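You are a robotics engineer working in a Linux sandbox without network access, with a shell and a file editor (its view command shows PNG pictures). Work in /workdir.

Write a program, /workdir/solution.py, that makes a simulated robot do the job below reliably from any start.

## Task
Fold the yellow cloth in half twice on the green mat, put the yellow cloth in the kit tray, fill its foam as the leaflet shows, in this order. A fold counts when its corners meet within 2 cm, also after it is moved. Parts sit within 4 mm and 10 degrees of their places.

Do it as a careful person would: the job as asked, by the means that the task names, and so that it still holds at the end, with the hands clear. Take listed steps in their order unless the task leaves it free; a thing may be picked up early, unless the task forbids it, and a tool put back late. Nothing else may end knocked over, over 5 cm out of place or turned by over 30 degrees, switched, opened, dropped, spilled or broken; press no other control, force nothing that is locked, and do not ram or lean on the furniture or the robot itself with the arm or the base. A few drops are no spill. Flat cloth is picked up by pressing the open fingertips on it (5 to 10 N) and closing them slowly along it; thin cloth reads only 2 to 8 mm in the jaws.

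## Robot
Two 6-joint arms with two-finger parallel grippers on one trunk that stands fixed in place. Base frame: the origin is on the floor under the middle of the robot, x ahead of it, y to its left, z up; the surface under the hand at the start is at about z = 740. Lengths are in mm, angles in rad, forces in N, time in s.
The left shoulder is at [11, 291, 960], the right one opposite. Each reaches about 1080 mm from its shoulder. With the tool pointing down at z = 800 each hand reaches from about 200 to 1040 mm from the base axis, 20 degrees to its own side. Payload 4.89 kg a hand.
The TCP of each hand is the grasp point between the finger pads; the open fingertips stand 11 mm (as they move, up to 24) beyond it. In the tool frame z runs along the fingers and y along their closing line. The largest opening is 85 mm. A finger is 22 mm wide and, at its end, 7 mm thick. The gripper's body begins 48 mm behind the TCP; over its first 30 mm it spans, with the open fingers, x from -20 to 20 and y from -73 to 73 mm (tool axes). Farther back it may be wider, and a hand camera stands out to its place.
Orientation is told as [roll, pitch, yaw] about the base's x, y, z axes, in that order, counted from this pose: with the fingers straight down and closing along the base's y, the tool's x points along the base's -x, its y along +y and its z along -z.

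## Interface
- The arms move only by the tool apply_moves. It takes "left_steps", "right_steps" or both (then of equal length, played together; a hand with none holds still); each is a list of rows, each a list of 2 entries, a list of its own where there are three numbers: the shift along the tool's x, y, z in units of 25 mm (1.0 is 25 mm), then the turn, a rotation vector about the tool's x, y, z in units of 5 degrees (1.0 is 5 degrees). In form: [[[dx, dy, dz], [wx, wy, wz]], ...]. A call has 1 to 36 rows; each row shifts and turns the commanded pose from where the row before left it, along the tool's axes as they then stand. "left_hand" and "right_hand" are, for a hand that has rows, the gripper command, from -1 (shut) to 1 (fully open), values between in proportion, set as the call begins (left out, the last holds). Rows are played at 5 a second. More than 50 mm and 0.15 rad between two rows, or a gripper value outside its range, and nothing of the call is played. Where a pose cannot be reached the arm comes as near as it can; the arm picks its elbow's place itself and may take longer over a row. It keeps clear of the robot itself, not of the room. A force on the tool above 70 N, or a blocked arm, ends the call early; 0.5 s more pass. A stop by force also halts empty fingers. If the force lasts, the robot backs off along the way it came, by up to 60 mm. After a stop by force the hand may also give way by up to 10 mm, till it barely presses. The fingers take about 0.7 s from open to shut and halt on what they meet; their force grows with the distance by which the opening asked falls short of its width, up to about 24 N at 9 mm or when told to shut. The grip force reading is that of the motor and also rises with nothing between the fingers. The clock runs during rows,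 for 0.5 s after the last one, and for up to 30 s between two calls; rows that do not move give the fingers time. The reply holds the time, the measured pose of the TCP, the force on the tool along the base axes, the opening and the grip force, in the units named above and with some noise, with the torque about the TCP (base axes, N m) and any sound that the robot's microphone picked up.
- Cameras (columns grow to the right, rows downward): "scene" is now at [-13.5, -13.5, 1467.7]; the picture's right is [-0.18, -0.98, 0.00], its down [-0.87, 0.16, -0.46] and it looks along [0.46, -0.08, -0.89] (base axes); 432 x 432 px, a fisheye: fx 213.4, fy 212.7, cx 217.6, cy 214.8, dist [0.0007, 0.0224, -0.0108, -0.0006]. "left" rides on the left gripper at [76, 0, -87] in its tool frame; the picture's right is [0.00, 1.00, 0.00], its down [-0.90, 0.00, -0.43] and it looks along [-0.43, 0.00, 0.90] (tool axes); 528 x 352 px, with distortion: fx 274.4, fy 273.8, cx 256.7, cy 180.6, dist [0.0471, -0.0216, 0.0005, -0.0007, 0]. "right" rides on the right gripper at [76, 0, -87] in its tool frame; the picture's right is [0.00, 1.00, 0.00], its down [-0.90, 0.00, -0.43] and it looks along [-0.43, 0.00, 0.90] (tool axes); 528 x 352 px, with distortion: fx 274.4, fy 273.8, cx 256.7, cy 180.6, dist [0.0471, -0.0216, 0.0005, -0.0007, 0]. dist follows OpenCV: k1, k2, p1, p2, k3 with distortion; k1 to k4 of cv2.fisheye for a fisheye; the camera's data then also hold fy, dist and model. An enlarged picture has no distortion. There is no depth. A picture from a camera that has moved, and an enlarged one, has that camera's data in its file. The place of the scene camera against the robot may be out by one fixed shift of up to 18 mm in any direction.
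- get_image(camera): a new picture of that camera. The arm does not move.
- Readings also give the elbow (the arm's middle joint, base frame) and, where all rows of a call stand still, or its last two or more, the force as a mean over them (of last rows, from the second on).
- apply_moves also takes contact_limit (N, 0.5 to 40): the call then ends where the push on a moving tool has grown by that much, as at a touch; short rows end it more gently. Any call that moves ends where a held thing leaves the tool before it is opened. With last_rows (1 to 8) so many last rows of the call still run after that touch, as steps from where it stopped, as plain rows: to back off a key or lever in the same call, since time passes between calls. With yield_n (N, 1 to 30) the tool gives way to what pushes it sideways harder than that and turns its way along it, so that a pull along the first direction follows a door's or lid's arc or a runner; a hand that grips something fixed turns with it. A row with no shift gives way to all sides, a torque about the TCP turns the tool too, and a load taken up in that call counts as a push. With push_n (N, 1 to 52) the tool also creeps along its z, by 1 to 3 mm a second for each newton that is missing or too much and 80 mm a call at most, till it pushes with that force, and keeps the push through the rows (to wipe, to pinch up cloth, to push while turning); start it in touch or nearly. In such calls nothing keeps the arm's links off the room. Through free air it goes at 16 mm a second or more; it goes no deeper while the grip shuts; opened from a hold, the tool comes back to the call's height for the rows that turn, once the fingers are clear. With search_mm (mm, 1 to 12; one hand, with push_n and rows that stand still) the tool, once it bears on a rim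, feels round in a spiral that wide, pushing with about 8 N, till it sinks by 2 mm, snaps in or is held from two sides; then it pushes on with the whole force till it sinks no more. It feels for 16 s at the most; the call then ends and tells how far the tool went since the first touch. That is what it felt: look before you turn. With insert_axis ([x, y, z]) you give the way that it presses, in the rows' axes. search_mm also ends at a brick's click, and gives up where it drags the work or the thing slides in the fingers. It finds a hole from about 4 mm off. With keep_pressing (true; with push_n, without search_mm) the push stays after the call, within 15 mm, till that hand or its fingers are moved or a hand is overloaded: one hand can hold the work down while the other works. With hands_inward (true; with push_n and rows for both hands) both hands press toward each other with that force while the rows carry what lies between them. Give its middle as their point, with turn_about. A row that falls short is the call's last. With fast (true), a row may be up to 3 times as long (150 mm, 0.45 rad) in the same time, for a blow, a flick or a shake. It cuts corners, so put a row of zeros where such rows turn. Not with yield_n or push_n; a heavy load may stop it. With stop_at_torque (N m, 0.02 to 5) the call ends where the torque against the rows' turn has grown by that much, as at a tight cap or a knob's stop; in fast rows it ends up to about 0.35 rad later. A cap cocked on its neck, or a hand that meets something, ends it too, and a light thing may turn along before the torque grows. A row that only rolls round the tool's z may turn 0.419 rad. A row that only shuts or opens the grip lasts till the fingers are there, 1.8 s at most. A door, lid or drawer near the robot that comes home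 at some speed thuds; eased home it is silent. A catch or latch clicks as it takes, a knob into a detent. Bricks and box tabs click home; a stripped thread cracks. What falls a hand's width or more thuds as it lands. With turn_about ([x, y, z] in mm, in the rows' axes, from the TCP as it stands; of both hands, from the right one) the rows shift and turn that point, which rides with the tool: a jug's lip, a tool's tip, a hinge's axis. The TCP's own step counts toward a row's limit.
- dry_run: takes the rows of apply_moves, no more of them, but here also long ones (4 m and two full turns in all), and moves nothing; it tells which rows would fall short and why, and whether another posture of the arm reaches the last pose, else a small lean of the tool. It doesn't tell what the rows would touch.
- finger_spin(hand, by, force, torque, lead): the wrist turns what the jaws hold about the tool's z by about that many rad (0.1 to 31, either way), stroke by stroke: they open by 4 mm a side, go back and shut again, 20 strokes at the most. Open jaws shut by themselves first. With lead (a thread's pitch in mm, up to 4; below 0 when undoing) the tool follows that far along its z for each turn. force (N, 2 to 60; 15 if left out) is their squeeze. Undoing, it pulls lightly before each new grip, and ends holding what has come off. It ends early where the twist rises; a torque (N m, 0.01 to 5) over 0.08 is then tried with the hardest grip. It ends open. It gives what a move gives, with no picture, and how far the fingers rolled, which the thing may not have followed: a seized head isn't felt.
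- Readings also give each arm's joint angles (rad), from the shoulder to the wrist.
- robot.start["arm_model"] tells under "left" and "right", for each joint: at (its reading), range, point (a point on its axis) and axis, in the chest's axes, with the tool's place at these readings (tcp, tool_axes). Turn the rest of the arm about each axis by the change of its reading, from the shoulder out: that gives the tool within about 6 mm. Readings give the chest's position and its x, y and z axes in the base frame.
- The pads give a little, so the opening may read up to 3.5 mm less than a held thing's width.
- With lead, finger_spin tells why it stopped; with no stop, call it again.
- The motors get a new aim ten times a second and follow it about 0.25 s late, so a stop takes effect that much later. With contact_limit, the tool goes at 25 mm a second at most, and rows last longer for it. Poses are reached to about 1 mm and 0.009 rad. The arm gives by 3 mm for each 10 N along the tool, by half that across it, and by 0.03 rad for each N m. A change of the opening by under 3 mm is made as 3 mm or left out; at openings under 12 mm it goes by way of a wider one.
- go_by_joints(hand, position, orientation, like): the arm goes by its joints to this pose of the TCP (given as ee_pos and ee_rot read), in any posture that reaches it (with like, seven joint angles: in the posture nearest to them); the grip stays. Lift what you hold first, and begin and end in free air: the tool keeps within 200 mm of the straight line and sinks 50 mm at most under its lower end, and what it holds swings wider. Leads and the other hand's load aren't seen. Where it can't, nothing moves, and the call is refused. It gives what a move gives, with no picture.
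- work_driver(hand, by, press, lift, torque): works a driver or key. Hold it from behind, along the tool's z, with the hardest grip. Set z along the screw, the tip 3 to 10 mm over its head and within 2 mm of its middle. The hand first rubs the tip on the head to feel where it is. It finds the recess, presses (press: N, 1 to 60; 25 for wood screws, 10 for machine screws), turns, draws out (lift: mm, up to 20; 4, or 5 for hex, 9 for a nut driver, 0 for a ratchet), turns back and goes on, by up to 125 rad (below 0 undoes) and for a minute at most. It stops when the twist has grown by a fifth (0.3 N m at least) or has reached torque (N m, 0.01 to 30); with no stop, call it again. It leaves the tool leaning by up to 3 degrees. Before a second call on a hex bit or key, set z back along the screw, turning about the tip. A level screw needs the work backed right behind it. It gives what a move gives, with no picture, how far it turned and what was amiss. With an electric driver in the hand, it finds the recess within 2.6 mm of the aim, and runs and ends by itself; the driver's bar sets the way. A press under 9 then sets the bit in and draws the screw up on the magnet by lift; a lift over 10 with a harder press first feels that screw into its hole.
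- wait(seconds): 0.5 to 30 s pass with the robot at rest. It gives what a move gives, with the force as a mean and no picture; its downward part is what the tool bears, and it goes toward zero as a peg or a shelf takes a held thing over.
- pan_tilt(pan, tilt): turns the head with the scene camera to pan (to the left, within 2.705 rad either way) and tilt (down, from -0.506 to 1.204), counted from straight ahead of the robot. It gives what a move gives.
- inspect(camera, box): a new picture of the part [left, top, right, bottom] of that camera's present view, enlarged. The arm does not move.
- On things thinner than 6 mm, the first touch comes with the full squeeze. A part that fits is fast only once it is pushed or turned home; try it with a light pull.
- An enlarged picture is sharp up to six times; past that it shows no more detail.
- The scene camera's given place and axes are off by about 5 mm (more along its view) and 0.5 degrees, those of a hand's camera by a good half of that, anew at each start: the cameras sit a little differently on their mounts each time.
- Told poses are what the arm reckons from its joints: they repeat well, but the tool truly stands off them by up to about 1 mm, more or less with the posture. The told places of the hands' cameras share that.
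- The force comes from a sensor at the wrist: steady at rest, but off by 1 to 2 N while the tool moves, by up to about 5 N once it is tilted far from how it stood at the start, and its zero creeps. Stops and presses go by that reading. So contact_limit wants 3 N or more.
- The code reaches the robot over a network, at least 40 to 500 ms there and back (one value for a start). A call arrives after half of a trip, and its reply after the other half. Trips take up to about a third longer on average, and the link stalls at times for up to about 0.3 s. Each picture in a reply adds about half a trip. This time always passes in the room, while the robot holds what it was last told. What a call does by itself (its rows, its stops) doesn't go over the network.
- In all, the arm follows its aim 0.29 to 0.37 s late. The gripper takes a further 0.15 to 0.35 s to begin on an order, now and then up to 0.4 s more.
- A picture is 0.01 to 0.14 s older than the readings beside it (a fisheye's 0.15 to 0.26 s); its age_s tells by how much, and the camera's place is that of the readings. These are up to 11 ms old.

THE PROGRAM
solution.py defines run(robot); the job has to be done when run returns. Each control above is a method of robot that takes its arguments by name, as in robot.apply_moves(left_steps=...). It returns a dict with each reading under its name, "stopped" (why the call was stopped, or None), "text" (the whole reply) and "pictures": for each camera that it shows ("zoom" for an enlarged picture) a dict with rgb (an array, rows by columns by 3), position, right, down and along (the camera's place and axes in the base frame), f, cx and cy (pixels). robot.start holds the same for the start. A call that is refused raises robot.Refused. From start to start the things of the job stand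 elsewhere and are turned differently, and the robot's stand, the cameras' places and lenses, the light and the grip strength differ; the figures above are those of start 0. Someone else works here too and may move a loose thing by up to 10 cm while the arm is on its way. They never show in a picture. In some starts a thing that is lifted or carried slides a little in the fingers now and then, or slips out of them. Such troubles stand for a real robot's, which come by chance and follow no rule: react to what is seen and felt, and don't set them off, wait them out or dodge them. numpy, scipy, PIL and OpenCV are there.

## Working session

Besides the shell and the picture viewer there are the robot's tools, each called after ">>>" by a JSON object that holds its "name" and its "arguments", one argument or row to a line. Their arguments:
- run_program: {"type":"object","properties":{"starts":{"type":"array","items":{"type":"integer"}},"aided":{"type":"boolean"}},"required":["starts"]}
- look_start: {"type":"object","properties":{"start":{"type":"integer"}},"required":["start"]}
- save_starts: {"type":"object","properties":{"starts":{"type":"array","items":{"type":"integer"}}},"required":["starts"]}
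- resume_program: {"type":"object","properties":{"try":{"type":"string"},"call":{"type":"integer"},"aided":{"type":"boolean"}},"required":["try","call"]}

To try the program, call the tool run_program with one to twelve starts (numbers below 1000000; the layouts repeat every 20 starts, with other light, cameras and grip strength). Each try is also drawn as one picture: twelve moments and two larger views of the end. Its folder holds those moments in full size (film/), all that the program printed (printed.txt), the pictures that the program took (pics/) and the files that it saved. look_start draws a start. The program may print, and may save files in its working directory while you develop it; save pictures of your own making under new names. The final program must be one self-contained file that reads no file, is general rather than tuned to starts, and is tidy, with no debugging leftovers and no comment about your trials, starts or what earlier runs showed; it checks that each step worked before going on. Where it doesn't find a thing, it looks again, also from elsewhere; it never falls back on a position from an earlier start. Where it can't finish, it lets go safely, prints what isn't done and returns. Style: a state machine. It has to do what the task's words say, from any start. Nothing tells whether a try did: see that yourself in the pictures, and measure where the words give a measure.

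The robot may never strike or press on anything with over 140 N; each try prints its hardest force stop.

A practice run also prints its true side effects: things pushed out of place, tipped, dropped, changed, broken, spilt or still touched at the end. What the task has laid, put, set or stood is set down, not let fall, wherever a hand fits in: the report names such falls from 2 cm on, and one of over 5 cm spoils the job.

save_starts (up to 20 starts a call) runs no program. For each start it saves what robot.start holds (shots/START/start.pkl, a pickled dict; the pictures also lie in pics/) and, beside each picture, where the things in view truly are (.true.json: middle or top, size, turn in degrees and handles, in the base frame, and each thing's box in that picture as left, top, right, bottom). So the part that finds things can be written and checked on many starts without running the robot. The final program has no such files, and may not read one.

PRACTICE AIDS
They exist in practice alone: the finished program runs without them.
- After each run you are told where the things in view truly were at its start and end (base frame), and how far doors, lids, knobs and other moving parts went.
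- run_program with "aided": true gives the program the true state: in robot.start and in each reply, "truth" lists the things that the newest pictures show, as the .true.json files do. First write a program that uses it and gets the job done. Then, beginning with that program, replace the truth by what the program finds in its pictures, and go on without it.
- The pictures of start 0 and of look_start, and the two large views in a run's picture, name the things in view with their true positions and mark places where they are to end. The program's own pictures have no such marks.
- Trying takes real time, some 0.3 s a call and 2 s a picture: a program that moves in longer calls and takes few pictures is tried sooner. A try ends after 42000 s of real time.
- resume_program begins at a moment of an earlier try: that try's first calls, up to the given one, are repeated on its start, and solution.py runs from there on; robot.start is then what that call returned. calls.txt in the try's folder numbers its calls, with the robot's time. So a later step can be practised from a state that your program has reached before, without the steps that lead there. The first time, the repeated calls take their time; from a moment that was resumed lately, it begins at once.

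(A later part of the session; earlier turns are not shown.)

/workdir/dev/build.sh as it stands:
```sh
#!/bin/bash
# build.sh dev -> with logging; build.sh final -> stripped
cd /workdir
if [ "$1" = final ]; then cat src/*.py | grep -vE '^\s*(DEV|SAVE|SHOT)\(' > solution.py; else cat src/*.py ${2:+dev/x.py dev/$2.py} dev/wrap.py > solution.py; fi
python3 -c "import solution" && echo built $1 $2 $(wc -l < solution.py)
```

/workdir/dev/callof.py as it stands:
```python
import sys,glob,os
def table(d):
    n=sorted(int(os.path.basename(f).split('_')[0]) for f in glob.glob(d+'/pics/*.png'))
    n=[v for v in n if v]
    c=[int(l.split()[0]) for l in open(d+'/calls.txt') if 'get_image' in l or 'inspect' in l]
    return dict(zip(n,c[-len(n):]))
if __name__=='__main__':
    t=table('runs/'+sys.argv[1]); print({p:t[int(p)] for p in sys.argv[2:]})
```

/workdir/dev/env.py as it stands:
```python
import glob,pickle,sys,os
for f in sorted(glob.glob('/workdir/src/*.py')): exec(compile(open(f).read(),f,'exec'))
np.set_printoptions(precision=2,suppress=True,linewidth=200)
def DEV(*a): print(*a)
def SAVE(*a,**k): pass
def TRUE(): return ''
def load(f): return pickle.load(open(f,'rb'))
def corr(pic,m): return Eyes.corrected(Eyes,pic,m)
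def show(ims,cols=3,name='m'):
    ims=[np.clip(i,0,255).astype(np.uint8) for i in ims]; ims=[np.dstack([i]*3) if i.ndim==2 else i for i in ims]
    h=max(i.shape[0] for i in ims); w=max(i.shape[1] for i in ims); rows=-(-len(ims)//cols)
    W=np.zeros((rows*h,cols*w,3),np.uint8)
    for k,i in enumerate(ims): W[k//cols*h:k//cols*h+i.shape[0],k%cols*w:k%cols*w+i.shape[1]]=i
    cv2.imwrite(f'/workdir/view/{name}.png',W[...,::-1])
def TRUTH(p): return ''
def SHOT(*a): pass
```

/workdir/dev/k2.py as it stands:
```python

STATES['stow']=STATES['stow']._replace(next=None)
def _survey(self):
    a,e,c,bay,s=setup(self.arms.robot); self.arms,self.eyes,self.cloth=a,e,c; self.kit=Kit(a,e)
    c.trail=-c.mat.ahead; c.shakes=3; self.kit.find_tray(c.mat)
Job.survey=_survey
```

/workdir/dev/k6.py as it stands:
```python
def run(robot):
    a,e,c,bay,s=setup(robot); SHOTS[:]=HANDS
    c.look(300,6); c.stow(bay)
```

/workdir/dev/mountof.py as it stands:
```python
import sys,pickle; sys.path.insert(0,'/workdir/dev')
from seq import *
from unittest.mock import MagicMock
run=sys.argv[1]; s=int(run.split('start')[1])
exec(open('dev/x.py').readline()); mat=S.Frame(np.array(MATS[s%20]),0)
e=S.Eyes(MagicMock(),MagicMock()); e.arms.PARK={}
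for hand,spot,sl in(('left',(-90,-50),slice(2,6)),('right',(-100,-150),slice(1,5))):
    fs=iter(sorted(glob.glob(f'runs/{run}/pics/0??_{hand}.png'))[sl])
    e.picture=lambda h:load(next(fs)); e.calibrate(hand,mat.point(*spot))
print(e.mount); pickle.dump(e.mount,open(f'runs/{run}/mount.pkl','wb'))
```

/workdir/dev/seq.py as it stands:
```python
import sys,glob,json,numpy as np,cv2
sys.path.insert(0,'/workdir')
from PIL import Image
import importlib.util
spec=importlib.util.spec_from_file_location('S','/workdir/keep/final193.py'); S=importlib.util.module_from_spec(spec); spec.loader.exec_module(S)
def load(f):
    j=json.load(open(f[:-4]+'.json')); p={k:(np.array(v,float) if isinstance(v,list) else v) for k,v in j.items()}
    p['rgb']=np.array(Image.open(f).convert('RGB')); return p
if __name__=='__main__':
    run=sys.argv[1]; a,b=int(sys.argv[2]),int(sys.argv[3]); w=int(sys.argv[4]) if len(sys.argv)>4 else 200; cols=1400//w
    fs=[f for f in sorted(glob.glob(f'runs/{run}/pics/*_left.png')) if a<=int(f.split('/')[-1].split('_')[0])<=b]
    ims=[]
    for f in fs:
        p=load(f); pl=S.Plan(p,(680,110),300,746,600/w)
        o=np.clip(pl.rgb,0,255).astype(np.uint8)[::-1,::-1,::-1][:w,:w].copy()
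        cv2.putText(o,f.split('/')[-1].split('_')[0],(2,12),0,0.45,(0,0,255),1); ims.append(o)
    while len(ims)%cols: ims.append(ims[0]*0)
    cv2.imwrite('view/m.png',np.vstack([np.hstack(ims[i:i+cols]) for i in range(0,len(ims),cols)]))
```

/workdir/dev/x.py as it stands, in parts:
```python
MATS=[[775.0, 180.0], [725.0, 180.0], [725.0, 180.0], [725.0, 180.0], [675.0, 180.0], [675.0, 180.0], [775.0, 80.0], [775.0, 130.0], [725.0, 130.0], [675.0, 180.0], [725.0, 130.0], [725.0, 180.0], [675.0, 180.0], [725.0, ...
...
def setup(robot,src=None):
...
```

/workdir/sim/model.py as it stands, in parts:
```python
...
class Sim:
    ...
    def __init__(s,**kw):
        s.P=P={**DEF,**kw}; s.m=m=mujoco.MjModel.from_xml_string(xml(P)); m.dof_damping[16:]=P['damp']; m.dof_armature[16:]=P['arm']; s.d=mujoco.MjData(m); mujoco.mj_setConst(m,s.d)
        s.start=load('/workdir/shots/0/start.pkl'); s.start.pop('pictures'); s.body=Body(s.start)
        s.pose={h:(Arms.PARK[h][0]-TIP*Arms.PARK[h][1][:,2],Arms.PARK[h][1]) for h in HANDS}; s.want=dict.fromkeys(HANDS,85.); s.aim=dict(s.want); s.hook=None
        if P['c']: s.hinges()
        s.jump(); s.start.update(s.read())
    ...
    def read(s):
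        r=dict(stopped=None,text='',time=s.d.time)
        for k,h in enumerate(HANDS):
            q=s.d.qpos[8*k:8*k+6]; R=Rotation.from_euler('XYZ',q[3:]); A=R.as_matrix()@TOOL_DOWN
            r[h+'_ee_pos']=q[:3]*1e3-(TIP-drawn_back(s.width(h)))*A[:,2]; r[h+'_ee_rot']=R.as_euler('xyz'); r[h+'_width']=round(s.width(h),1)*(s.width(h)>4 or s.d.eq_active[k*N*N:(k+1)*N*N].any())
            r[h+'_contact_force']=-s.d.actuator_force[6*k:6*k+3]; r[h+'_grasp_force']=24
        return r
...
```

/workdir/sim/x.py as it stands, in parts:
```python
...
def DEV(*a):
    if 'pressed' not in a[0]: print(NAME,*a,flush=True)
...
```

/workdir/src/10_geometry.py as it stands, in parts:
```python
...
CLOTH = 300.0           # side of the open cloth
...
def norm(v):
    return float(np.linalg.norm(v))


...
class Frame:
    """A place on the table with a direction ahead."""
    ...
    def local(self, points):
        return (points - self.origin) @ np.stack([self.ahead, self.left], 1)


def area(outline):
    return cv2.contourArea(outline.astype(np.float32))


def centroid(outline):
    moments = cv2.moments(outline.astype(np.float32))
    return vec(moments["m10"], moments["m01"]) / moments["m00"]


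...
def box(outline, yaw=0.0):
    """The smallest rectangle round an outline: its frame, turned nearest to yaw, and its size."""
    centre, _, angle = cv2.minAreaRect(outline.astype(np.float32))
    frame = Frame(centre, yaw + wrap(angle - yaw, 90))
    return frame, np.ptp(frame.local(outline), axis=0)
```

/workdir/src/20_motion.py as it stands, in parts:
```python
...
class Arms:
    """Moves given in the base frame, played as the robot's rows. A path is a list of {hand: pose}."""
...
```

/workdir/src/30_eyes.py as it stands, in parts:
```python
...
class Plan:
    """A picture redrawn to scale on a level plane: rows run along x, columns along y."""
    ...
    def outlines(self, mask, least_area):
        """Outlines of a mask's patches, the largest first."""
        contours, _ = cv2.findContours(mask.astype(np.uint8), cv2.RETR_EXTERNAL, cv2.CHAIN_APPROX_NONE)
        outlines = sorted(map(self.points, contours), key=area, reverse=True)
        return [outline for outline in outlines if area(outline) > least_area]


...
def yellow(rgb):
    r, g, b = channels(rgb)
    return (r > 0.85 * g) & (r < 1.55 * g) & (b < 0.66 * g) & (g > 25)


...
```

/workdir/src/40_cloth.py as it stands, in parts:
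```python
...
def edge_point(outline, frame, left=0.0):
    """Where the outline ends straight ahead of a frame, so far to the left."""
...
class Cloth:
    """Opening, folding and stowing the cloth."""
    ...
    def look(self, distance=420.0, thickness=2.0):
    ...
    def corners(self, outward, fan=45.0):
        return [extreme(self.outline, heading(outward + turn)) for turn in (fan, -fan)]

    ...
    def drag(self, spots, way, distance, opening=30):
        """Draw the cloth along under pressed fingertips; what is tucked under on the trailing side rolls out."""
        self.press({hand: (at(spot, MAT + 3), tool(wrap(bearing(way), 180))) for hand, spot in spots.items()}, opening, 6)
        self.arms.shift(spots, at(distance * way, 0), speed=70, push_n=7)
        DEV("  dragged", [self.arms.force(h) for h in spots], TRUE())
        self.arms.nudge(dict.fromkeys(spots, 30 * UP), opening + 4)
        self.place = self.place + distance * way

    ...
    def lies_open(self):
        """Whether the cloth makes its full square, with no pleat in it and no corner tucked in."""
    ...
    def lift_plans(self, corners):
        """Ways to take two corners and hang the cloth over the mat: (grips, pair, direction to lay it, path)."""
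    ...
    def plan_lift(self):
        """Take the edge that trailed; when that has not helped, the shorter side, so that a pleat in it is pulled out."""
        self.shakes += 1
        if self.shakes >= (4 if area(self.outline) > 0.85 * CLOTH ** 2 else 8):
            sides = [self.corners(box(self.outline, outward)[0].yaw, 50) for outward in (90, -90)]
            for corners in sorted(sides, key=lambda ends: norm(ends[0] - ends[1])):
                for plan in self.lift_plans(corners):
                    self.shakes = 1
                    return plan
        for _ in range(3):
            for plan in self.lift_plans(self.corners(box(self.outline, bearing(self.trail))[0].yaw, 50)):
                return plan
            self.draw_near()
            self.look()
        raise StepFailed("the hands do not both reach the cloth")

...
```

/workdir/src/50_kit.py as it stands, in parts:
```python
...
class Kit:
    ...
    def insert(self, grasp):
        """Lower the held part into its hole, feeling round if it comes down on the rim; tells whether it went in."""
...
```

View /workdir/view/m.png

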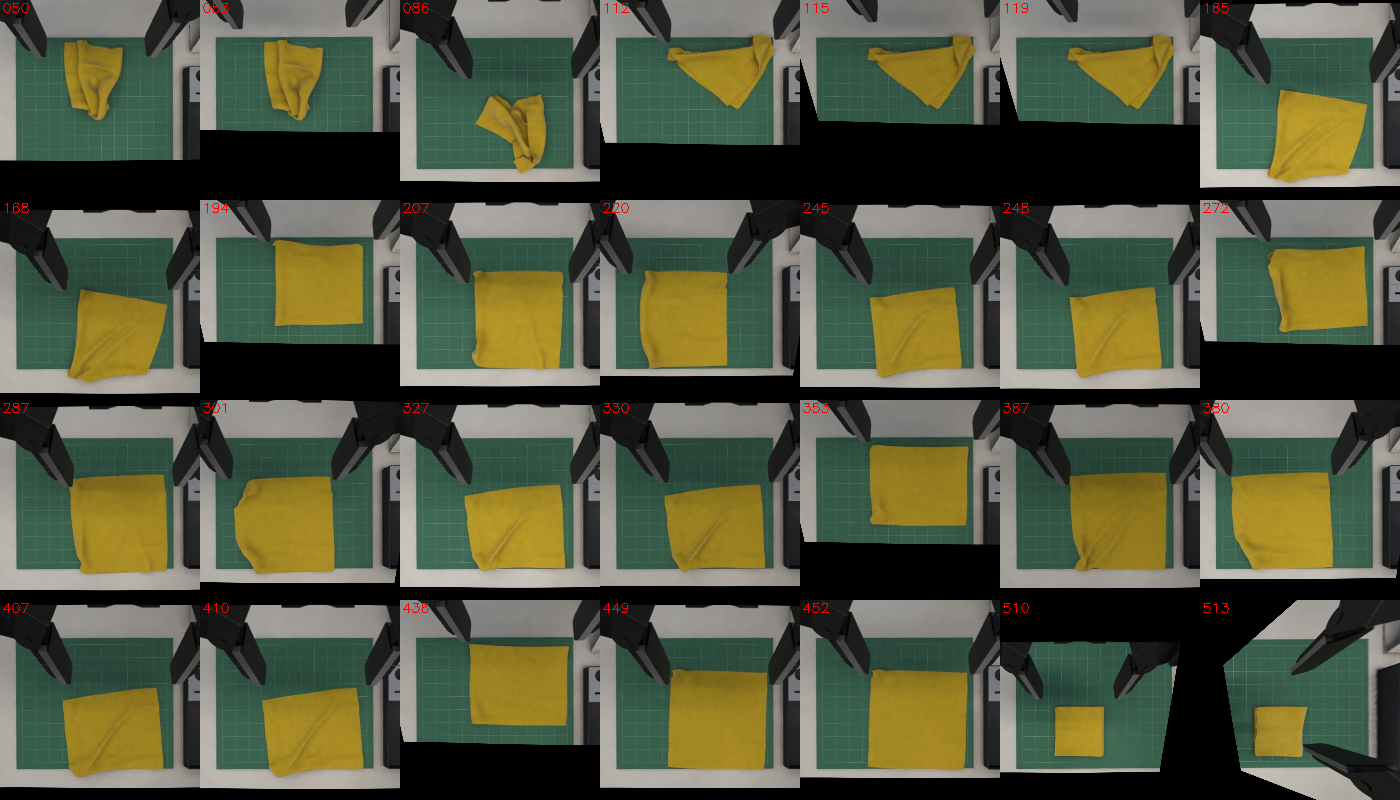

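```bash
cd /workdir && python3 dev/callof.py 193_start137 220 301 380; python3 dev/mountof.py 193_start137; cat > dev/areas.py <<'E'
import sys; sys.path.insert(0,'/workdir/dev')
from seq import *
for run in sorted(glob.glob('runs/19[34]_start*')+glob.glob('runs/188_start*')+glob.glob('runs/180_start*')):
    out=[];last=None
    for f in sorted(glob.glob(run+'/pics/*_left.png'))[7:]:
        p=load(f); pl=S.Plan(p,(700,130),340,746,1.5); o=pl.outlines(S.yellow(pl.rgb),5000)
        if not o or p['position'][2]<1080: continue
        a=S.area(o[0])/900; c=S.centroid(o[0])
        if last is None or S.norm(c-last)>15: out.append(f"{a:.0f}/{S.box(o[0])[1][1]:.0f}")
        last=c
    if len(out)>5: print(run[5:],' '.join(out[:26]))
E
python3 dev/areas.py
```

```text
{'220': 186, '301': 260, '380': 334}
{'left': array([ 3.01002215,  3.62847234, -4.58243807,  0.08341937, -0.12880192,
        0.02028329]), 'right': array([-0.79948185, -1.79244689, -2.97436648,  0.10370996,  0.24417282,
       -0.23596615])}
180_start91 30/164 27/176 50/181 51/194 60/226 71/276 88/304 95/298
180_start93 35/164 60/262 72/279 74/302 66/280 82/298 96/299
180_start94 29/154 68/282 90/300 93/307 77/303 83/308 97/298
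180_start96 30/171 75/296 94/294 95/303 28/127 38/230 61/228 69/286 75/276 86/274 94/303
180_start97 33/183 75/291 92/290 91/299 28/170 51/239 65/269 75/294 93/294 15/104 16/138 17/147 26/160 36/257 37/245 44/278 74/295 76/301 93/291 90/298 76/297 77/303 93/294 90/300 78/302 77/298
180_start98 28/161 28/157 63/274 81/275 94/305 81/300 81/302 99/300
180_start99 29/167 24/176 59/230 72/287 82/300 89/296 92/300
188_start122 36/174 70/285 88/291 90/301 77/300 80/300 92/298 96/304
188_start123 30/154 31/156 56/201 78/299 79/303 97/299 97/304
188_start124 29/164 28/164 42/171 54/221 61/250 58/250 71/256 83/270 81/266 69/284 73/284 88/290 84/283 76/297 80/308 96/301 82/305 82/306 98/301
188_start126 33/185 30/157 52/203 79/297 81/303 95/299
188_start128 36/199 65/291 72/288 77/298 60/264 78/300 95/294 96/304
188_start129 31/170 73/294 93/301 92/305 75/308 81/300 97/299
193_start131 30/164 27/180 66/244 79/293 78/300 90/300 95/304 82/302 78/305 97/301
193_start136 29/171 76/299 92/290 92/302 78/297 81/299 96/298
193_start137 34/184 33/211 40/278 68/267 71/271 84/272 81/264 68/265 74/295 90/293 87/299 76/296 77/299 90/295 90/301 75/291 78/300 95/295
193_start139 30/172 29/180 60/221 81/298 83/301 92/300 97/304
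194_start142 36/175 69/279 85/287 83/297 82/298 80/305 91/300 96/306
194_start143 31/156 32/162 49/188 47/192 57/231 50/192 75/305 91/305 94/305 76/306 76/305 94/300 93/308 77/301 78/303 95/299 95/307 76/304 76/305 95/300 94/307 77/303 76/304 94/300 93/308 77/304
194_start144 31/168 29/165 55/228 75/287 86/305 99/303
194_start146 34/187 31/160 52/213 77/299 81/308 98/301
194_start149 32/174 76/300 96/301 80/308 84/304 98/302
194_start162 36/176 73/298 88/297 94/305 79/308 87/309 92/303 99/307
194_start166 33/184 31/165 44/177 76/293 80/305 96/303 78/300 80/306 96/299
```

```bash
cd /workdir && python3 - <<'E'
p='/workdir/src/40_cloth.py'; s=open(p).read()
a=s.index('        """Take the edge that trailed; when'); b=s.index('        for _ in range(3):\n            for plan in')
s=s[:a]+'''        """Take the edge that trailed, or a side if the cloth stays too narrow: what is tucked in there then hangs out."""
        self.shakes += 1
        if self.shakes > 3 and box(self.outline)[1][1] < CLOTH - 15:
            for outward in (90, -90):
                for plan in self.lift_plans(self.corners(box(self.outline, outward)[0].yaw, 50)):
                    self.shakes = 1
                    return plan
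'''+s[b:]
open(p,'w').write(s)
E
bash dev/build.sh dev k2
```

```text
built dev k2 1778
```

>>> {"name": "resume_program", "arguments": {
  "try": "193_start137",
  "call": 186,
  "aided": true
}}

```text
start 137: the program ran to its end; ended at 1416 s after 562 calls; force stops 0; side effects: none; picture: runs/199_start137/film.png
truly, at the start (base frame, mm): yellow cloth middle [732.0, 137.0, 756.0], its own corners [[721.0, 175.0, 745.0], [654.0, 143.0, 745.0], [838.0, 77.0, 745.0], [859.0, 221.0, 745.0]], 36% lying open; green mat top [675.0, 130.0, 744.0], turned 90.0 degrees; kit tray top [580.0, -240.0, 744.0], turned -90.0 degrees; blue spray bottle middle [757.0, -463.0, 789.0], turned 79.0 degrees; red primer bottle middle [721.0, -408.0, 774.0], turned -75.0 degrees; green wax tube middle [643.0, -397.0, 780.0], turned 21.0 degrees; pocket squeegee middle [509.0, -395.0, 789.0], turned -90.0 degrees; felt block middle [614.0, -513.0, 770.0], turned -19.0 degrees; kit tray middle [630.0, -240.0, 755.0], turned -90.0 degrees
truly, at the end (base frame, mm): yellow cloth middle [571.0, -239.0, 749.0], its own corners [[635.0, -164.0, 746.0], [638.0, -170.0, 747.0], [641.0, -169.0, 753.0], [633.0, -168.0, 745.0]], 26% lying open; green mat top [675.0, 130.0, 744.0], turned 90.0 degrees; kit tray top [580.0, -240.0, 744.0], turned -90.0 degrees; blue spray bottle middle [757.0, -463.0, 789.0], turned 79.0 degrees; red primer bottle middle [721.0, -408.0, 774.0], turned -75.0 degrees; green wax tube middle [643.0, -397.0, 780.0], turned 21.0 degrees; pocket squeegee middle [509.0, -395.0, 789.0], turned -90.0 degrees; felt block middle [614.0, -513.0, 770.0], turned -19.0 degrees; kit tray middle [630.0, -240.0, 755.0], turned -90.0 degrees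; brush middle [530.0, 695.0, 749.0], turned -96.0 degrees; wax tin middle [430.0, 685.0, 748.0], turned -100.0 degrees; red pack middle [335.0, 695.0, 748.0], turned -87.0 degrees; cleaning kit leaflet middle [926.0, -372.0, 873.0], turned -90.0 degrees
fold_twice: the cloth does not lie folded
The kit is packed.
```

```bash
cd /workdir && python3 dev/mountof.py 188_start124 >/dev/null; ls runs/188_start124/pics/*_left.png | xargs -n1 basename | tr '\n' ' ' | sed 's/_left.png//g'; python3 dev/seq.py 188_start124 50 480 200; python3 dev/callof.py 194_start143 162 192
```

```text
000 006 010 014 017 021 040 050 053 067 095 098 128 131 156 159 186 189 215 227 239 265 268 294 305 320 345 348 371 384 387 410 413 439 451 454 509 512 525 528 535 554 {'162': 134, '192': 160}
```

```bash
cd /workdir && grep -E "look|gap|FAIL|diag|strok|STATE fold" runs/199_start137/res.txt | cut -c1-150 | sed -E 's/([0-9]\.[0-9])[0-9]+/\1/g' | head -50
```

```text
11 look 74688 [299. 267.] 0.0 [[504,254,758],[756,245,745],[766,31,745],[486,31,746]] top 768 sp 345
28   gap 276 -1.0 [2.5, 2.5] [[822,-78,955],[809,200,963],[805,190,847],[816,-95,858]] top 1045 sp 313
34 look 59768 [211. 305.] -1.3 [[566,-84,756],[558,200,745],[682,192,745],[666,-102,746]] top 758 sp 321
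37 look 59771 [211. 304.] -1.4 [[566,-84,756],[558,200,745],[682,192,745],[666,-102,746]] top 758 sp 321
55   gap 280 1.0 [2.5, 2.9] [[525,-88,820],[519,188,798],[506,208,1004],[507,-87,990]] top 1046 sp 349
61 look 73472 [259. 305.] 2.1 [[605,-97,745],[589,192,747],[805,209,745],[789,-87,745]] top 759 sp 366
73 look 87072 [300. 298.] 3.7 [[473,-102,745],[456,184,745],[749,203,745],[768,-87,745]] top 750 sp 413
73   diagonals 813.9 across 295.2 spans [293. 297. 297. 296. 298.] tuck [3.9, 5.4, 1.8, 8.6]
76 look 87281 [301. 298.] 3.8 [[473,-102,745],[456,184,745],[749,203,745],[768,-87,745]] top 750 sp 413
76   diagonals 820.9 across 295.1 spans [294. 297. 297. 297. 299.] tuck [3.2, 6.4, 1.8, -0.3]
76   diagonals 820.9 across 295.1 spans [294. 297. 297. 297. 299.] tuck [3.2, 6.4, 1.8, -0.3]
76 STATE fold_once [[473,-102,745],[456,184,745],[749,203,745],[768,-87,745]] top 750 sp 413
96 STATE fold_twice [[662,-42,747],[663,250,745],[660,252,745],[666,-40,748]] top 768 sp 294
131 look 31132 [184. 231.] -1.3 [[662,242,745],[664,67,745],[678,134,745],[664,238,745]] top 773 sp 175
131 FAIL fold_twice the cloth does not lie folded
136 look 31048 [183. 228.] -0.7 [[662,242,745],[664,67,745],[678,134,745],[664,238,745]] top 773 sp 175
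152   gap 181 1.0 [10.1, 3.6] [[532,157,1020],[487,-74,971],[530,-17,983],[569,24,901]] top 1053 sp 240
161 look 31336 [170. 224.] 3.3 [[862,152,745],[762,-56,745],[798,-34,745],[701,23,745]] top 789 sp 231
164 look 31351 [170. 223.] 3.3 [[862,152,745],[762,-56,745],[798,-34,745],[701,23,745]] top 789 sp 231
182   gap 208 -1.0 [2.5, 4.0] [[826,144,938],[812,-75,1035],[814,-35,1023],[838,117,881]] top 1047 sp 247
191 look 29667 [171. 242.] -6.0 [[589,139,751],[452,-63,759],[502,-35,757],[643,122,746]] top 785 sp 266
194 look 29677 [171. 242.] -5.9 [[589,139,751],[452,-63,759],[502,-35,757],[643,122,746]] top 785 sp 266
212   gap 204 1.0 [2.5, 2.9] [[504,148,1046],[476,-44,994],[551,47,830],[521,167,1007]] top 1055 sp 243
221 look 33227 [266. 231.] -20.2 [[849,137,760],[784,-43,754],[614,41,745],[815,173,745]] top 793 sp 254
224 look 33247 [267. 232.] -20.7 [[849,137,760],[784,-43,754],[614,41,745],[815,173,745]] top 793 sp 254
240   gap 223 -1.0 [3.6, 2.2] [[810,180,1032],[833,40,832],[801,-83,1003],[817,196,992]] top 1065 sp 280
246 look 38662 [237. 280.] 7.1 [[465,179,760],[695,19,755],[497,-74,745],[508,201,745]] top 790 sp 280
249 look 38369 [236. 280.] 7.0 [[465,179,760],[695,19,755],[497,-74,745],[508,201,745]] top 790 sp 280
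265   gap 231 1.0 [6.1, 2.5] [[520,167,1021],[492,-67,1029],[502,46,805],[552,221,904]] top 1051 sp 320
274 look 63089 [294. 262.] -29.4 [[881,141,745],[850,-67,756],[599,53,745],[713,248,747]] top 777 sp 344
287 look 72618 [301. 276.] -33.3 [[840,214,745],[718,-32,751],[497,158,745],[652,290,746]] top 775 sp 348
299 look 73300 [278. 300.] -39.8 [[908,267,741],[728,53,755],[543,206,745],[689,373,744]] top 775 sp 370
318   gap 249 -1.0 [2.5, 2.5] [[818,152,827],[834,-111,897],[787,-65,998],[804,194,997]] top 1069 sp 322
324 look 60861 [243. 297.] -11.0 [[698,164,746],[630,-113,753],[523,-60,745],[512,202,754]] top 769 sp 336
327 look 60686 [242. 297.] -11.3 [[698,164,746],[630,-113,753],[523,-60,745],[512,202,754]] top 769 sp 336
344   gap 278 1.0 [2.5, 3.2] [[525,198,999],[522,-83,1010],[510,-81,813],[521,196,816]] top 1046 sp 340
350 look 71224 [245. 310.] 0.3 [[809,197,746],[814,-86,754],[621,-90,745],[616,203,745]] top 772 sp 350
363 look 87473 [301. 299.] 0.5 [[779,199,745],[779,-89,750],[488,-90,745],[488,202,745]] top 756 sp 412
363   diagonals 823.1 across 293.0 spans [294. 297. 299. 298. 299.] tuck [1.1, 3.2, 1.1, 3.2]
373 look 82257 [293. 308.] 0.0 [[778,306,745],[770,16,751],[507,8,745],[519,231,745]] top 759 sp 403
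388   gap 252 -1.0 [2.2, 2.5] [[819,216,812],[816,-72,804],[803,-83,1008],[787,198,988]] top 1047 sp 358
394 look 71375 [256. 300.] 2.9 [[709,226,745],[729,-66,750],[517,-81,745],[507,209,750]] top 763 sp 362
397 look 71384 [256. 301.] 2.6 [[709,226,745],[729,-66,750],[517,-81,745],[507,209,750]] top 763 sp 362
412   gap 280 1.0 [2.5, 3.2] [[522,199,1004],[515,-90,1005],[504,-85,811],[515,203,820]] top 1048 sp 347
418 look 71306 [245. 311.] 0.0 [[807,199,745],[816,-92,747],[612,-92,745],[613,203,745]] top 772 sp 358
431 look 89005 [300. 302.] -0.2 [[777,198,745],[771,-93,752],[479,-92,745],[480,203,745]] top 754 sp 416
431   diagonals 834.4 across 297.0 spans [299. 302. 300. 299. 298.] tuck [1.1, 2.5, 3.2, 2.5]
434 look 88935 [300. 301.] -0.2 [[777,198,745],[771,-93,752],[479,-92,745],[480,203,745]] top 754 sp 416
434   diagonals 833.0 across 297.0 spans [299. 299. 300. 299. 298.] tuck [2.5, 1.8, 2.5, 1.8]
434   diagonals 833.0 across 297.0 spans [299. 299. 300. 299. 298.] tuck [2.5, 1.8, 2.5, 1.8]
```

```bash
cd /workdir; awk '$1>=76 && $1<=131' runs/199_start137/res.txt | cut -c1-150; awk '/^11[89] t=/,/^129 t=/' runs/199_start137/log.txt | cut -c1-170
```

```text
76 look 87281 [301. 298.] 3.8 [[473,-102,745],[456,184,745],[749,203,745],[768,-87,745]] top 750 sp 413
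76   diagonals 820.9 across 295.1 spans [294. 297. 297. 297. 299.] tuck [3.2, 6.4, 1.8, -0.3]
76 STATE uncurl [[473,-102,745],[456,184,745],[749,203,745],[768,-87,745]] top 750 sp 413
76   diagonals 820.9 across 295.1 spans [294. 297. 297. 297. 299.] tuck [3.2, 6.4, 1.8, -0.3]
76 STATE fold_once [[473,-102,745],[456,184,745],[749,203,745],[768,-87,745]] top 750 sp 413
86   pressed {'left': 1.6, 'right': 0.6}
91   take {'left': (2.5, 31.0), 'right': (2.2, 31.1)} [[488,-100,745],[470,187,747],[735,205,745],[754,-89,745]] top 765 sp 396
95   hangs [2.5, 2.2] [[772,-37,762],[769,248,758],[768,250,765],[773,-39,759]] top 902 sp 289
96   laid [[662,-42,747],[663,250,745],[660,252,745],[666,-40,748]] top 768 sp 294
96 STATE fold_twice [[662,-42,747],[663,250,745],[660,252,745],[666,-40,748]] top 768 sp 294
109   met [5.0, 2.2] [[665,229,748],[663,249,745],[659,252,745],[668,216,751]] top 771 sp 38
115   zipped [2.5, 2.5] [[661,228,745],[636,245,745],[631,246,745],[662,212,749]] top 771 sp 46
119   hangs [2.5, 2.2] [[771,241,763],[664,68,745],[669,130,751],[775,232,756]] top 905 sp 204
120   laid [[662,242,745],[664,67,745],[678,134,745],[664,238,745]] top 779 sp 175
131 look 31132 [184. 231.] -1.3 [[662,242,745],[664,67,745],[678,134,745],[664,238,745]] top 773 sp 175
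131 FAIL fold_twice the cloth does not lie folded
131 STATE release [[662,242,745],[664,67,745],[678,134,745],[664,238,745]] top 773 sp 175
118 t=570.3 r=627 fold_twice>square_up>hang_and_lay  {left_steps: 6, right_steps: 6}
     l [753.2, 239.8, 911.7] [ 30.4 -10.  -96.3] F[0.1, -0.2, 0.3] w2.5 g30.9
     r [752.5, 126.7, 912.3] [-29.9  -0.1  90.2] F[1.3, -1.1, 0.2] w2.2 g30.7
     C [[766,241,763],[664,68,745],[669,130,751],[770,233,755]] top 905 sp 202
119 t=571.5 r=632 fold_twice>square_up>hang_and_lay  {left_steps: 2, right_steps: 2}
     l [753.2, 239.9, 911.8] [ 30.3 -10.  -96.3] F[0.1, -0.1, 0.4] w2.5 g30.7
     r [752.4, 126.7, 912.1] [-29.9  -0.1  90.2] F[1.3, -0.9, -0.1] w2.2 g30.9
     C [[771,241,763],[664,68,745],[669,130,751],[775,232,756]] top 905 sp 204
##   hangs [2.5, 2.2] [[771,241,763],[664,68,745],[669,130,751],[775,232,756]] top 905 sp 204
120 t=575.8 r=650 fold_twice>square_up>hang_and_lay  {left_steps: 18, right_steps: 18}
     l [518.1, 238.5, 774.2] [ 35.5  -9.8 -96.6] F[0.6, -0.1, 0.1] w2.5 g31.0
     r [516.5, 126.0, 774.6] [-35.2   0.2  90. ] F[3.1, -0.8, 0.9] w2.2 g30.6
     C [[662,242,745],[664,67,745],[678,134,745],[664,238,745]] top 779 sp 175
##   laid [[662,242,745],[664,67,745],[678,134,745],[664,238,745]] top 779 sp 175
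121 t=577.1 r=655 fold_twice>leave  {right_steps: 1, right_hand: -0.67}
     r [516.4, 126.0, 774.7] [-35.2   0.2  90. ] F[2.5, -1.0, 0.6] w14.0 g0.1
     C [[662,242,745],[664,67,745],[678,134,745],[664,239,745]] top 773 sp 175
122 t=580.4 r=665 fold_twice>leave  {right_steps: 13}
     r [476.7, 60.0, 833.7] [-35.2  -0.4  90. ] F[1.9, -0.8, 0.3] w14.0 g0.1
     C [[662,242,745],[664,67,745],[678,134,745],[664,239,745]] top 773 sp 175
123 t=581.6 r=668 fold_twice>leave>regrip  {left_steps: 1, left_hand: -0.72}
     l [518.0, 238.5, 774.3] [ 36.   -9.7 -96.7] F[0.4, 0.5, -0.1] w12.2 g0.0
     C [[662,242,745],[664,67,745],[678,134,745],[664,238,745]] top 773 sp 175
124 t=583.1 r=671 fold_twice>leave>regrip  {left_steps: 4}
     l [511.3, 235.5, 774.8] [ 34.9  -0.4 -90.2] F[0.4, 0.1, -0.1] w12.2 g0.0
     C [[662,242,745],[664,67,745],[678,134,745],[664,238,745]] top 773 sp 175
125 t=584.4 r=674 leave>regrip>shut  {left_steps: 1, left_hand: -1.0}
     l [511.3, 235.5, 774.8] [ 34.8  -0.4 -90.2] F[0.5, -0.2, -0.2] w2.2 g30.9
     C [[662,242,745],[664,67,745],[678,134,745],[664,238,745]] top 773 sp 175
126 t=587.1 r=683 fold_twice>leave  {left_steps: 10}
     l [543.9, 234.4, 776.2] [-20.1  -0.1 -90. ] F[0.3, -0.8, 5.2] w2.2 g31.1
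     C [[662,242,745],[664,67,745],[678,134,745],[664,238,745]] top 773 sp 175
127 t=588.9 r=687 fold_twice>leave  {left_steps: 1, left_hand: -0.62}
     l [543.7, 234.5, 776.1] [-20.   -0.1 -90. ] F[0.2, -0.2, 0.2] w15.8 g0.0
     C [[662,242,745],[664,67,745],[678,134,745],[664,238,745]] top 773 sp 175
128 t=590.6 r=689 fold_twice>leave  {left_steps: 5}
     l [543.9, 234.6, 802.9] [-20.   -0.1 -90. ] F[0.0, -0.6, -0.3] w15.8 g0.0
     C [[662,242,745],[664,67,745],[678,134,745],[664,238,745]] top 773 sp 175
129 t=595.0 r=692 look>aim>travel  {left_steps: 18, right_steps: 18, left_hand: 1.0, right_hand: 1.0}
```

```bash
cd /workdir && awk '/^105 t=/,/^117 t=/' runs/199_start137/log.txt | cut -c1-150; grep -h zipped runs/18[27]_*/res.txt | cut -d' ' -f4-6 | sort | uniq -c
```

```text
105 t=533.4 r=462 fold_twice>gape>nudge  {left_steps: 3, left_hand: -0.26}
     l [525.4, 249.3, 776.9] [  50.5  -23.8 -115.9] F[1.8, 4.5, 3.1] w31.7 g0.0
     C [[668,223,746],[663,248,745],[659,252,745],[670,213,749]] top 771 sp 41
106 t=535.5 r=474 fold_twice>gape>nudge  {left_steps: 3, left_hand: -0.67}
     l [519.3, 249.2, 771.2] [  50.8  -23.7 -115.9] F[1.8, 5.3, 2.9] w7.9 g0.1
     C [[666,227,748],[663,249,745],[659,252,745],[669,215,750]] top 770 sp 39
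107 t=541.2 r=510 fold_twice>fold_twice>shut  {left_steps: 1, left_hand: -1.0}
     l [519.5, 249.0, 771.7] [  50.9  -23.7 -115.9] F[4.2, 2.4, 2.4] w5.0 g6.3
     C [[665,229,748],[663,249,745],[659,252,745],[668,216,751]] top 770 sp 38
108 t=543.0 r=519 fold_twice>shut>tighten  {left_steps: 1, left_hand: -0.93}
     l [520.5, 249.7, 772.2] [  51.7  -24.  -116.5] F[2.2, 2.6, 2.0] w5.0 g6.1
     C [[665,229,748],[663,249,745],[659,252,745],[668,216,751]] top 771 sp 38
109 t=548.8 r=551 fold_twice>shut>tighten  {left_steps: 1, left_hand: -1.0}
     l [520.5, 249.7, 772.2] [  51.7  -24.  -116.5] F[2.6, 1.0, 2.2] w5.0 g6.0
     C [[665,229,748],[663,249,745],[659,252,745],[668,216,751]] top 771 sp 38
##   met [5.0, 2.2] [[665,229,748],[663,249,745],[659,252,745],[668,216,751]] top 771 sp 38
110 t=550.1 r=557 fold_twice>square_up  {right_steps: 1, right_hand: -0.67}
     r [518.5, 202.0, 780.3] [-45.1  -0.4  90.3] F[3.3, -2.7, 3.2] w14.0 g0.0
     C [[665,231,749],[663,248,745],[659,252,745],[668,216,751]] top 769 sp 38
111 t=553.5 r=568 fold_twice>square_up  {right_steps: 10}
     r [515.4, 125.9, 774.0] [-45.1   0.2  90.1] F[2.6, -0.3, 0.5] w14.0 g0.0
     C [[661,228,745],[636,245,745],[631,246,746],[662,212,749]] top 770 sp 46
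112 t=555.2 r=574 fold_twice>square_up>shut  {right_steps: 1, right_hand: -1.0}
     r [515.3, 126.0, 774.5] [-45.    0.2  90.2] F[3.0, -0.6, 2.1] w2.5 g30.6
     C [[661,228,745],[636,245,745],[631,246,745],[662,212,749]] top 771 sp 46
113 t=556.5 r=578 fold_twice>square_up>regrip  {left_steps: 1, left_hand: -0.72}
     l [520.0, 249.6, 771.5] [  51.3  -24.  -116.5] F[0.0, 0.2, 0.3] w12.2 g0.1
     C [[661,228,745],[636,245,745],[631,246,745],[662,212,749]] top 771 sp 46
114 t=558.5 r=584 fold_twice>square_up>regrip  {left_steps: 6}
     l [514.8, 238.7, 770.9] [ 45.2  -7.6 -98.1] F[0.3, 0.3, 0.3] w12.2 g0.0
     C [[661,228,745],[636,245,745],[631,246,745],[662,212,749]] top 771 sp 46
115 t=559.8 r=590 square_up>regrip>shut  {left_steps: 1, left_hand: -1.0}
     l [514.8, 238.7, 770.9] [ 45.2  -7.6 -98.1] F[0.5, 0.3, 0.1] w2.5 g31.0
     C [[661,228,745],[636,245,745],[631,246,745],[662,212,749]] top 771 sp 46
##   zipped [2.5, 2.5] [[661,228,745],[636,245,745],[631,246,745],[662,212,749]] top 771 sp 46
116 t=562.7 r=600 fold_twice>square_up  {left_steps: 11, right_steps: 11}
     l [635.8, 239.8, 942.0] [ 10.1 -11.7 -91.8] F[-0.8, -0.2, 0.0] w2.5 g30.5
     r [636.1, 125.0, 942.5] [-9.8  0.1 89.6] F[0.7, -0.4, -0.4] w2.2 g30.7
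     C [[642,232,786],[614,151,745],[609,156,745],[643,228,783]] top 935 sp 95
117 t=568.4 r=619 square_up>hang_and_lay>nudge  {left_steps: 25, right_steps: 25}
      1 zipped [3.2, 2.6]
      1 zipped [3.3, 1.9]
      1 zipped [3.3, 2.1]
      4 zipped [3.5, 2.0]
      1 zipped [3.5, 2.1]
      1 zipped [3.5, 2.3]
      1 zipped [3.5, 2.4]
      3 zipped [3.6, 2.0]
      1 zipped [3.6, 2.2]
      1 zipped [3.7, 1.9]
      1 zipped [3.9, 2.4]
      1 zipped [4.0, 2.4]
      2 zipped [4.0, 2.5]
      2 zipped [4.1, 1.9]
      1 zipped [4.1, 2.2]
      1 zipped [4.1, 2.4]
      1 zipped [4.3, 1.9]
      1 zipped [4.4, 2.1]
      1 zipped [4.4, 2.2]
      1 zipped [4.4, 2.4]
```

View /workdir/view/m.png

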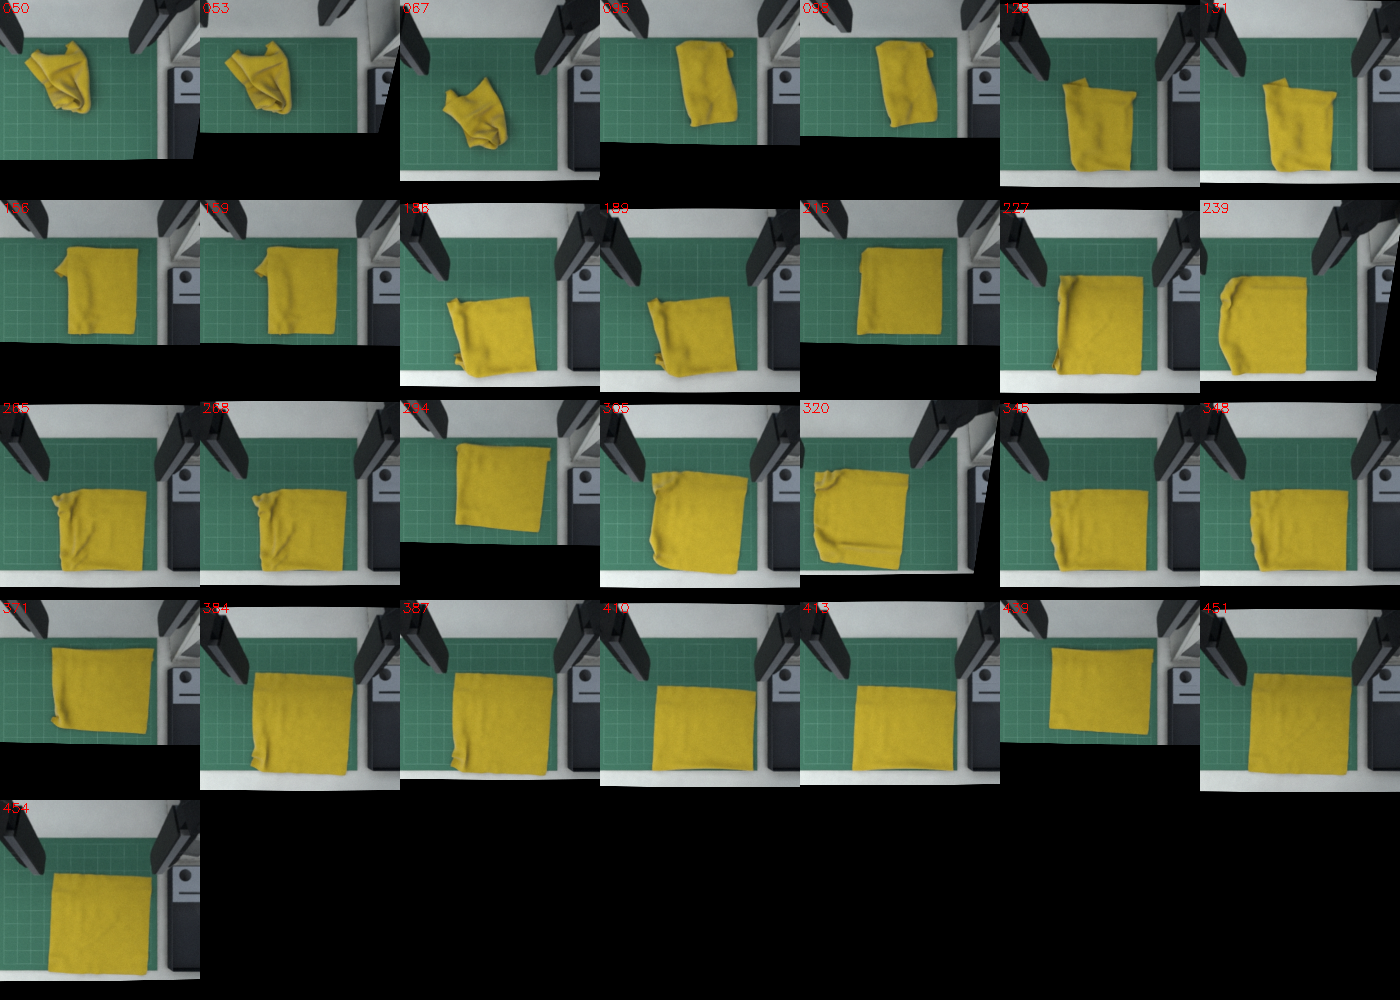

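```bash
cd /workdir && python3 dev/callof.py 188_start124 159 189 239; sed -e "s/STATES\['stow'\]=.*/STATES['uncurl']=STATES['uncurl']._replace(next=None)/" dev/k2.py > dev/k6.py; bash dev/build.sh dev k6
```

```text
{'159': 131, '189': 158, '239': 203}
built dev k6 1778
```

```bash
cd /workdir && cat > dev/sides.py <<'E'
import sys,pickle; sys.path.insert(0,'/workdir/dev')
from seq import *
from unittest.mock import MagicMock
exec(open('dev/x.py').readline())
R=MagicMock(); R.start=pickle.load(open('shots/0/start.pkl','rb'))
ims=[]
for run in sorted(glob.glob('runs/19[34]_start*')+glob.glob('runs/188_start*')+glob.glob('runs/180_start*')):
    s=int(run.split('start')[1]); c=S.Cloth(S.Arms(R),None,S.Frame(np.array(MATS[s%20]),0)); last=None
    for f in sorted(glob.glob(run+'/pics/*_left.png'))[7:]:
        p=load(f); pl=S.Plan(p,(700,130),340,746,1.0); o=pl.outlines(S.yellow(pl.rgb),5000)
        if not o or p['position'][2]<1080: continue
        c.outline=o[0]; c.place=S.centroid(o[0]); a=S.area(o[0])/900; w=S.box(o[0])[1][1]
        if (last is None or S.norm(c.place-last)>15) and a>41 and w<262:
            r=[]
            for out in (90,-90):
                pl_=next(c.lift_plans(c.corners(S.box(c.outline,out)[0].yaw,50)),None); r.append(int(pl_[2]) if pl_ else 0)
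            im=np.clip(S.Plan(p,c.place,175,746,1.5).rgb,0,255).astype(np.uint8)[::-1,::-1,::-1].copy()
            cv2.putText(im,f"{s} {f.split('/')[-1][:3]} w{w:.0f} L{r[0]} R{r[1]}",(2,12),0,0.45,(0,0,255),1); ims.append(im)
        last=c.place
while len(ims)%6: ims.append(ims[0]*0)
cv2.imwrite('view/m.png',np.vstack([np.hstack(ims[i:i+6]) for i in range(0,len(ims),6)]))
E
python3 dev/sides.py
```

```text
(no output)
```

View /workdir/view/m.png

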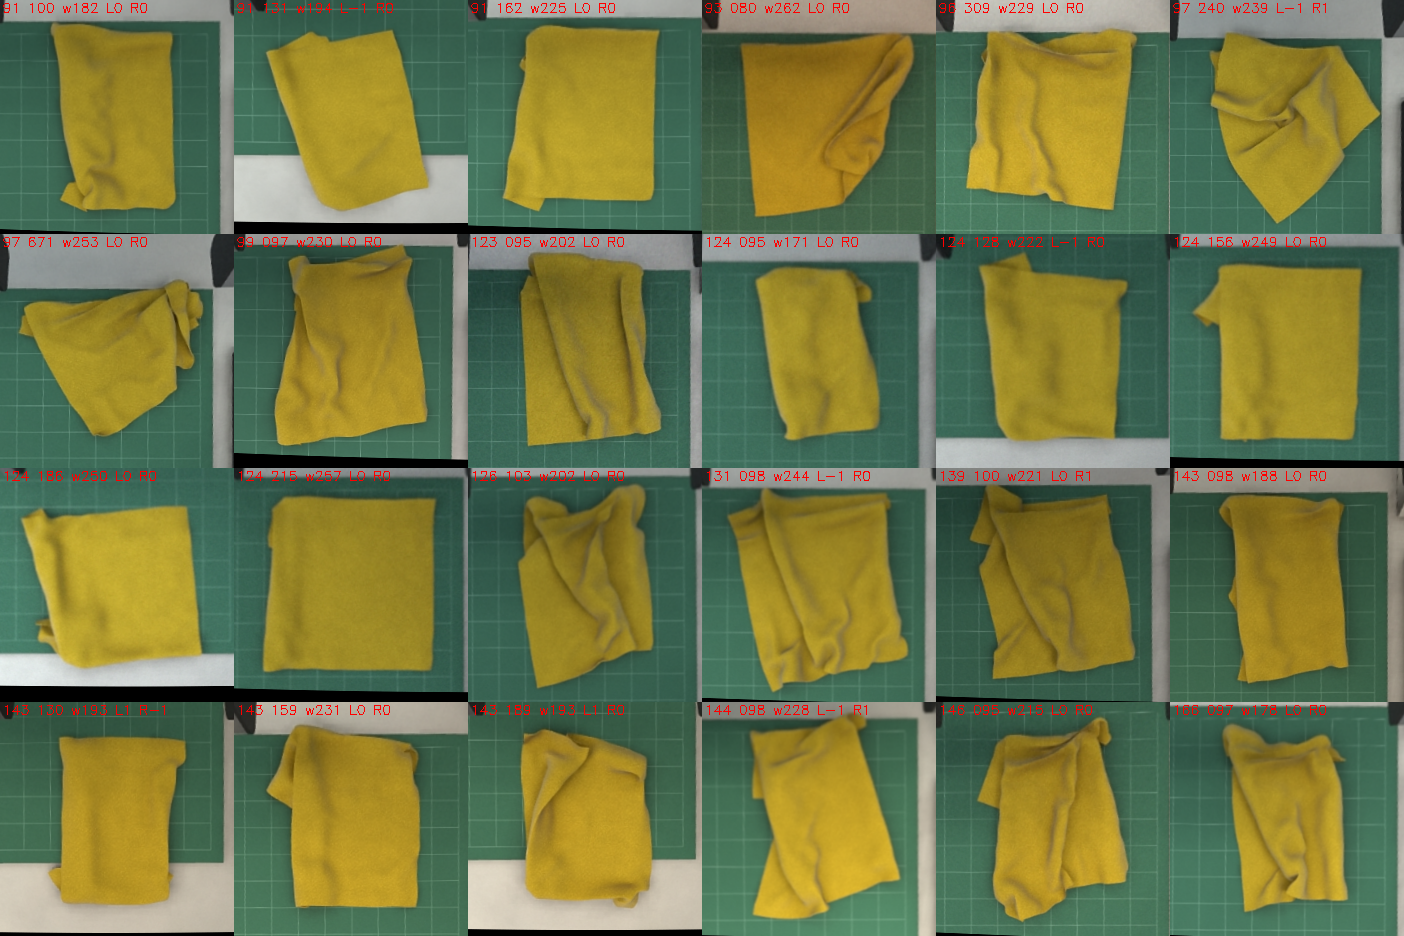

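```bash
cd /workdir && cp src/40_cloth.py keep/cloth_sidelift.py && cp keep/src193/40_cloth.py src/40_cloth.py; cat > dev/k7.py <<'E'

def run(robot):
    a,e,c,bay,s=setup(robot)
    c.look()
    if c.mat.local(c.place)[1]<-10:
        out=box(c.outline,90)[0]; c.drag({"left":edge_point(c.outline,out,-10)-24*out.ahead},out.ahead,120,78); c.look()
    out=box(c.outline,-90)[0]; d=c.mat.local(c.outline)[:,1].min()+225; DEV('right',d)
    c.drag({"left":edge_point(c.outline,out)-24*out.ahead},out.ahead,d,78); c.look(); DEV(c.lies_open())
E
bash dev/build.sh dev k7
```

```text
built dev k7 1772
```

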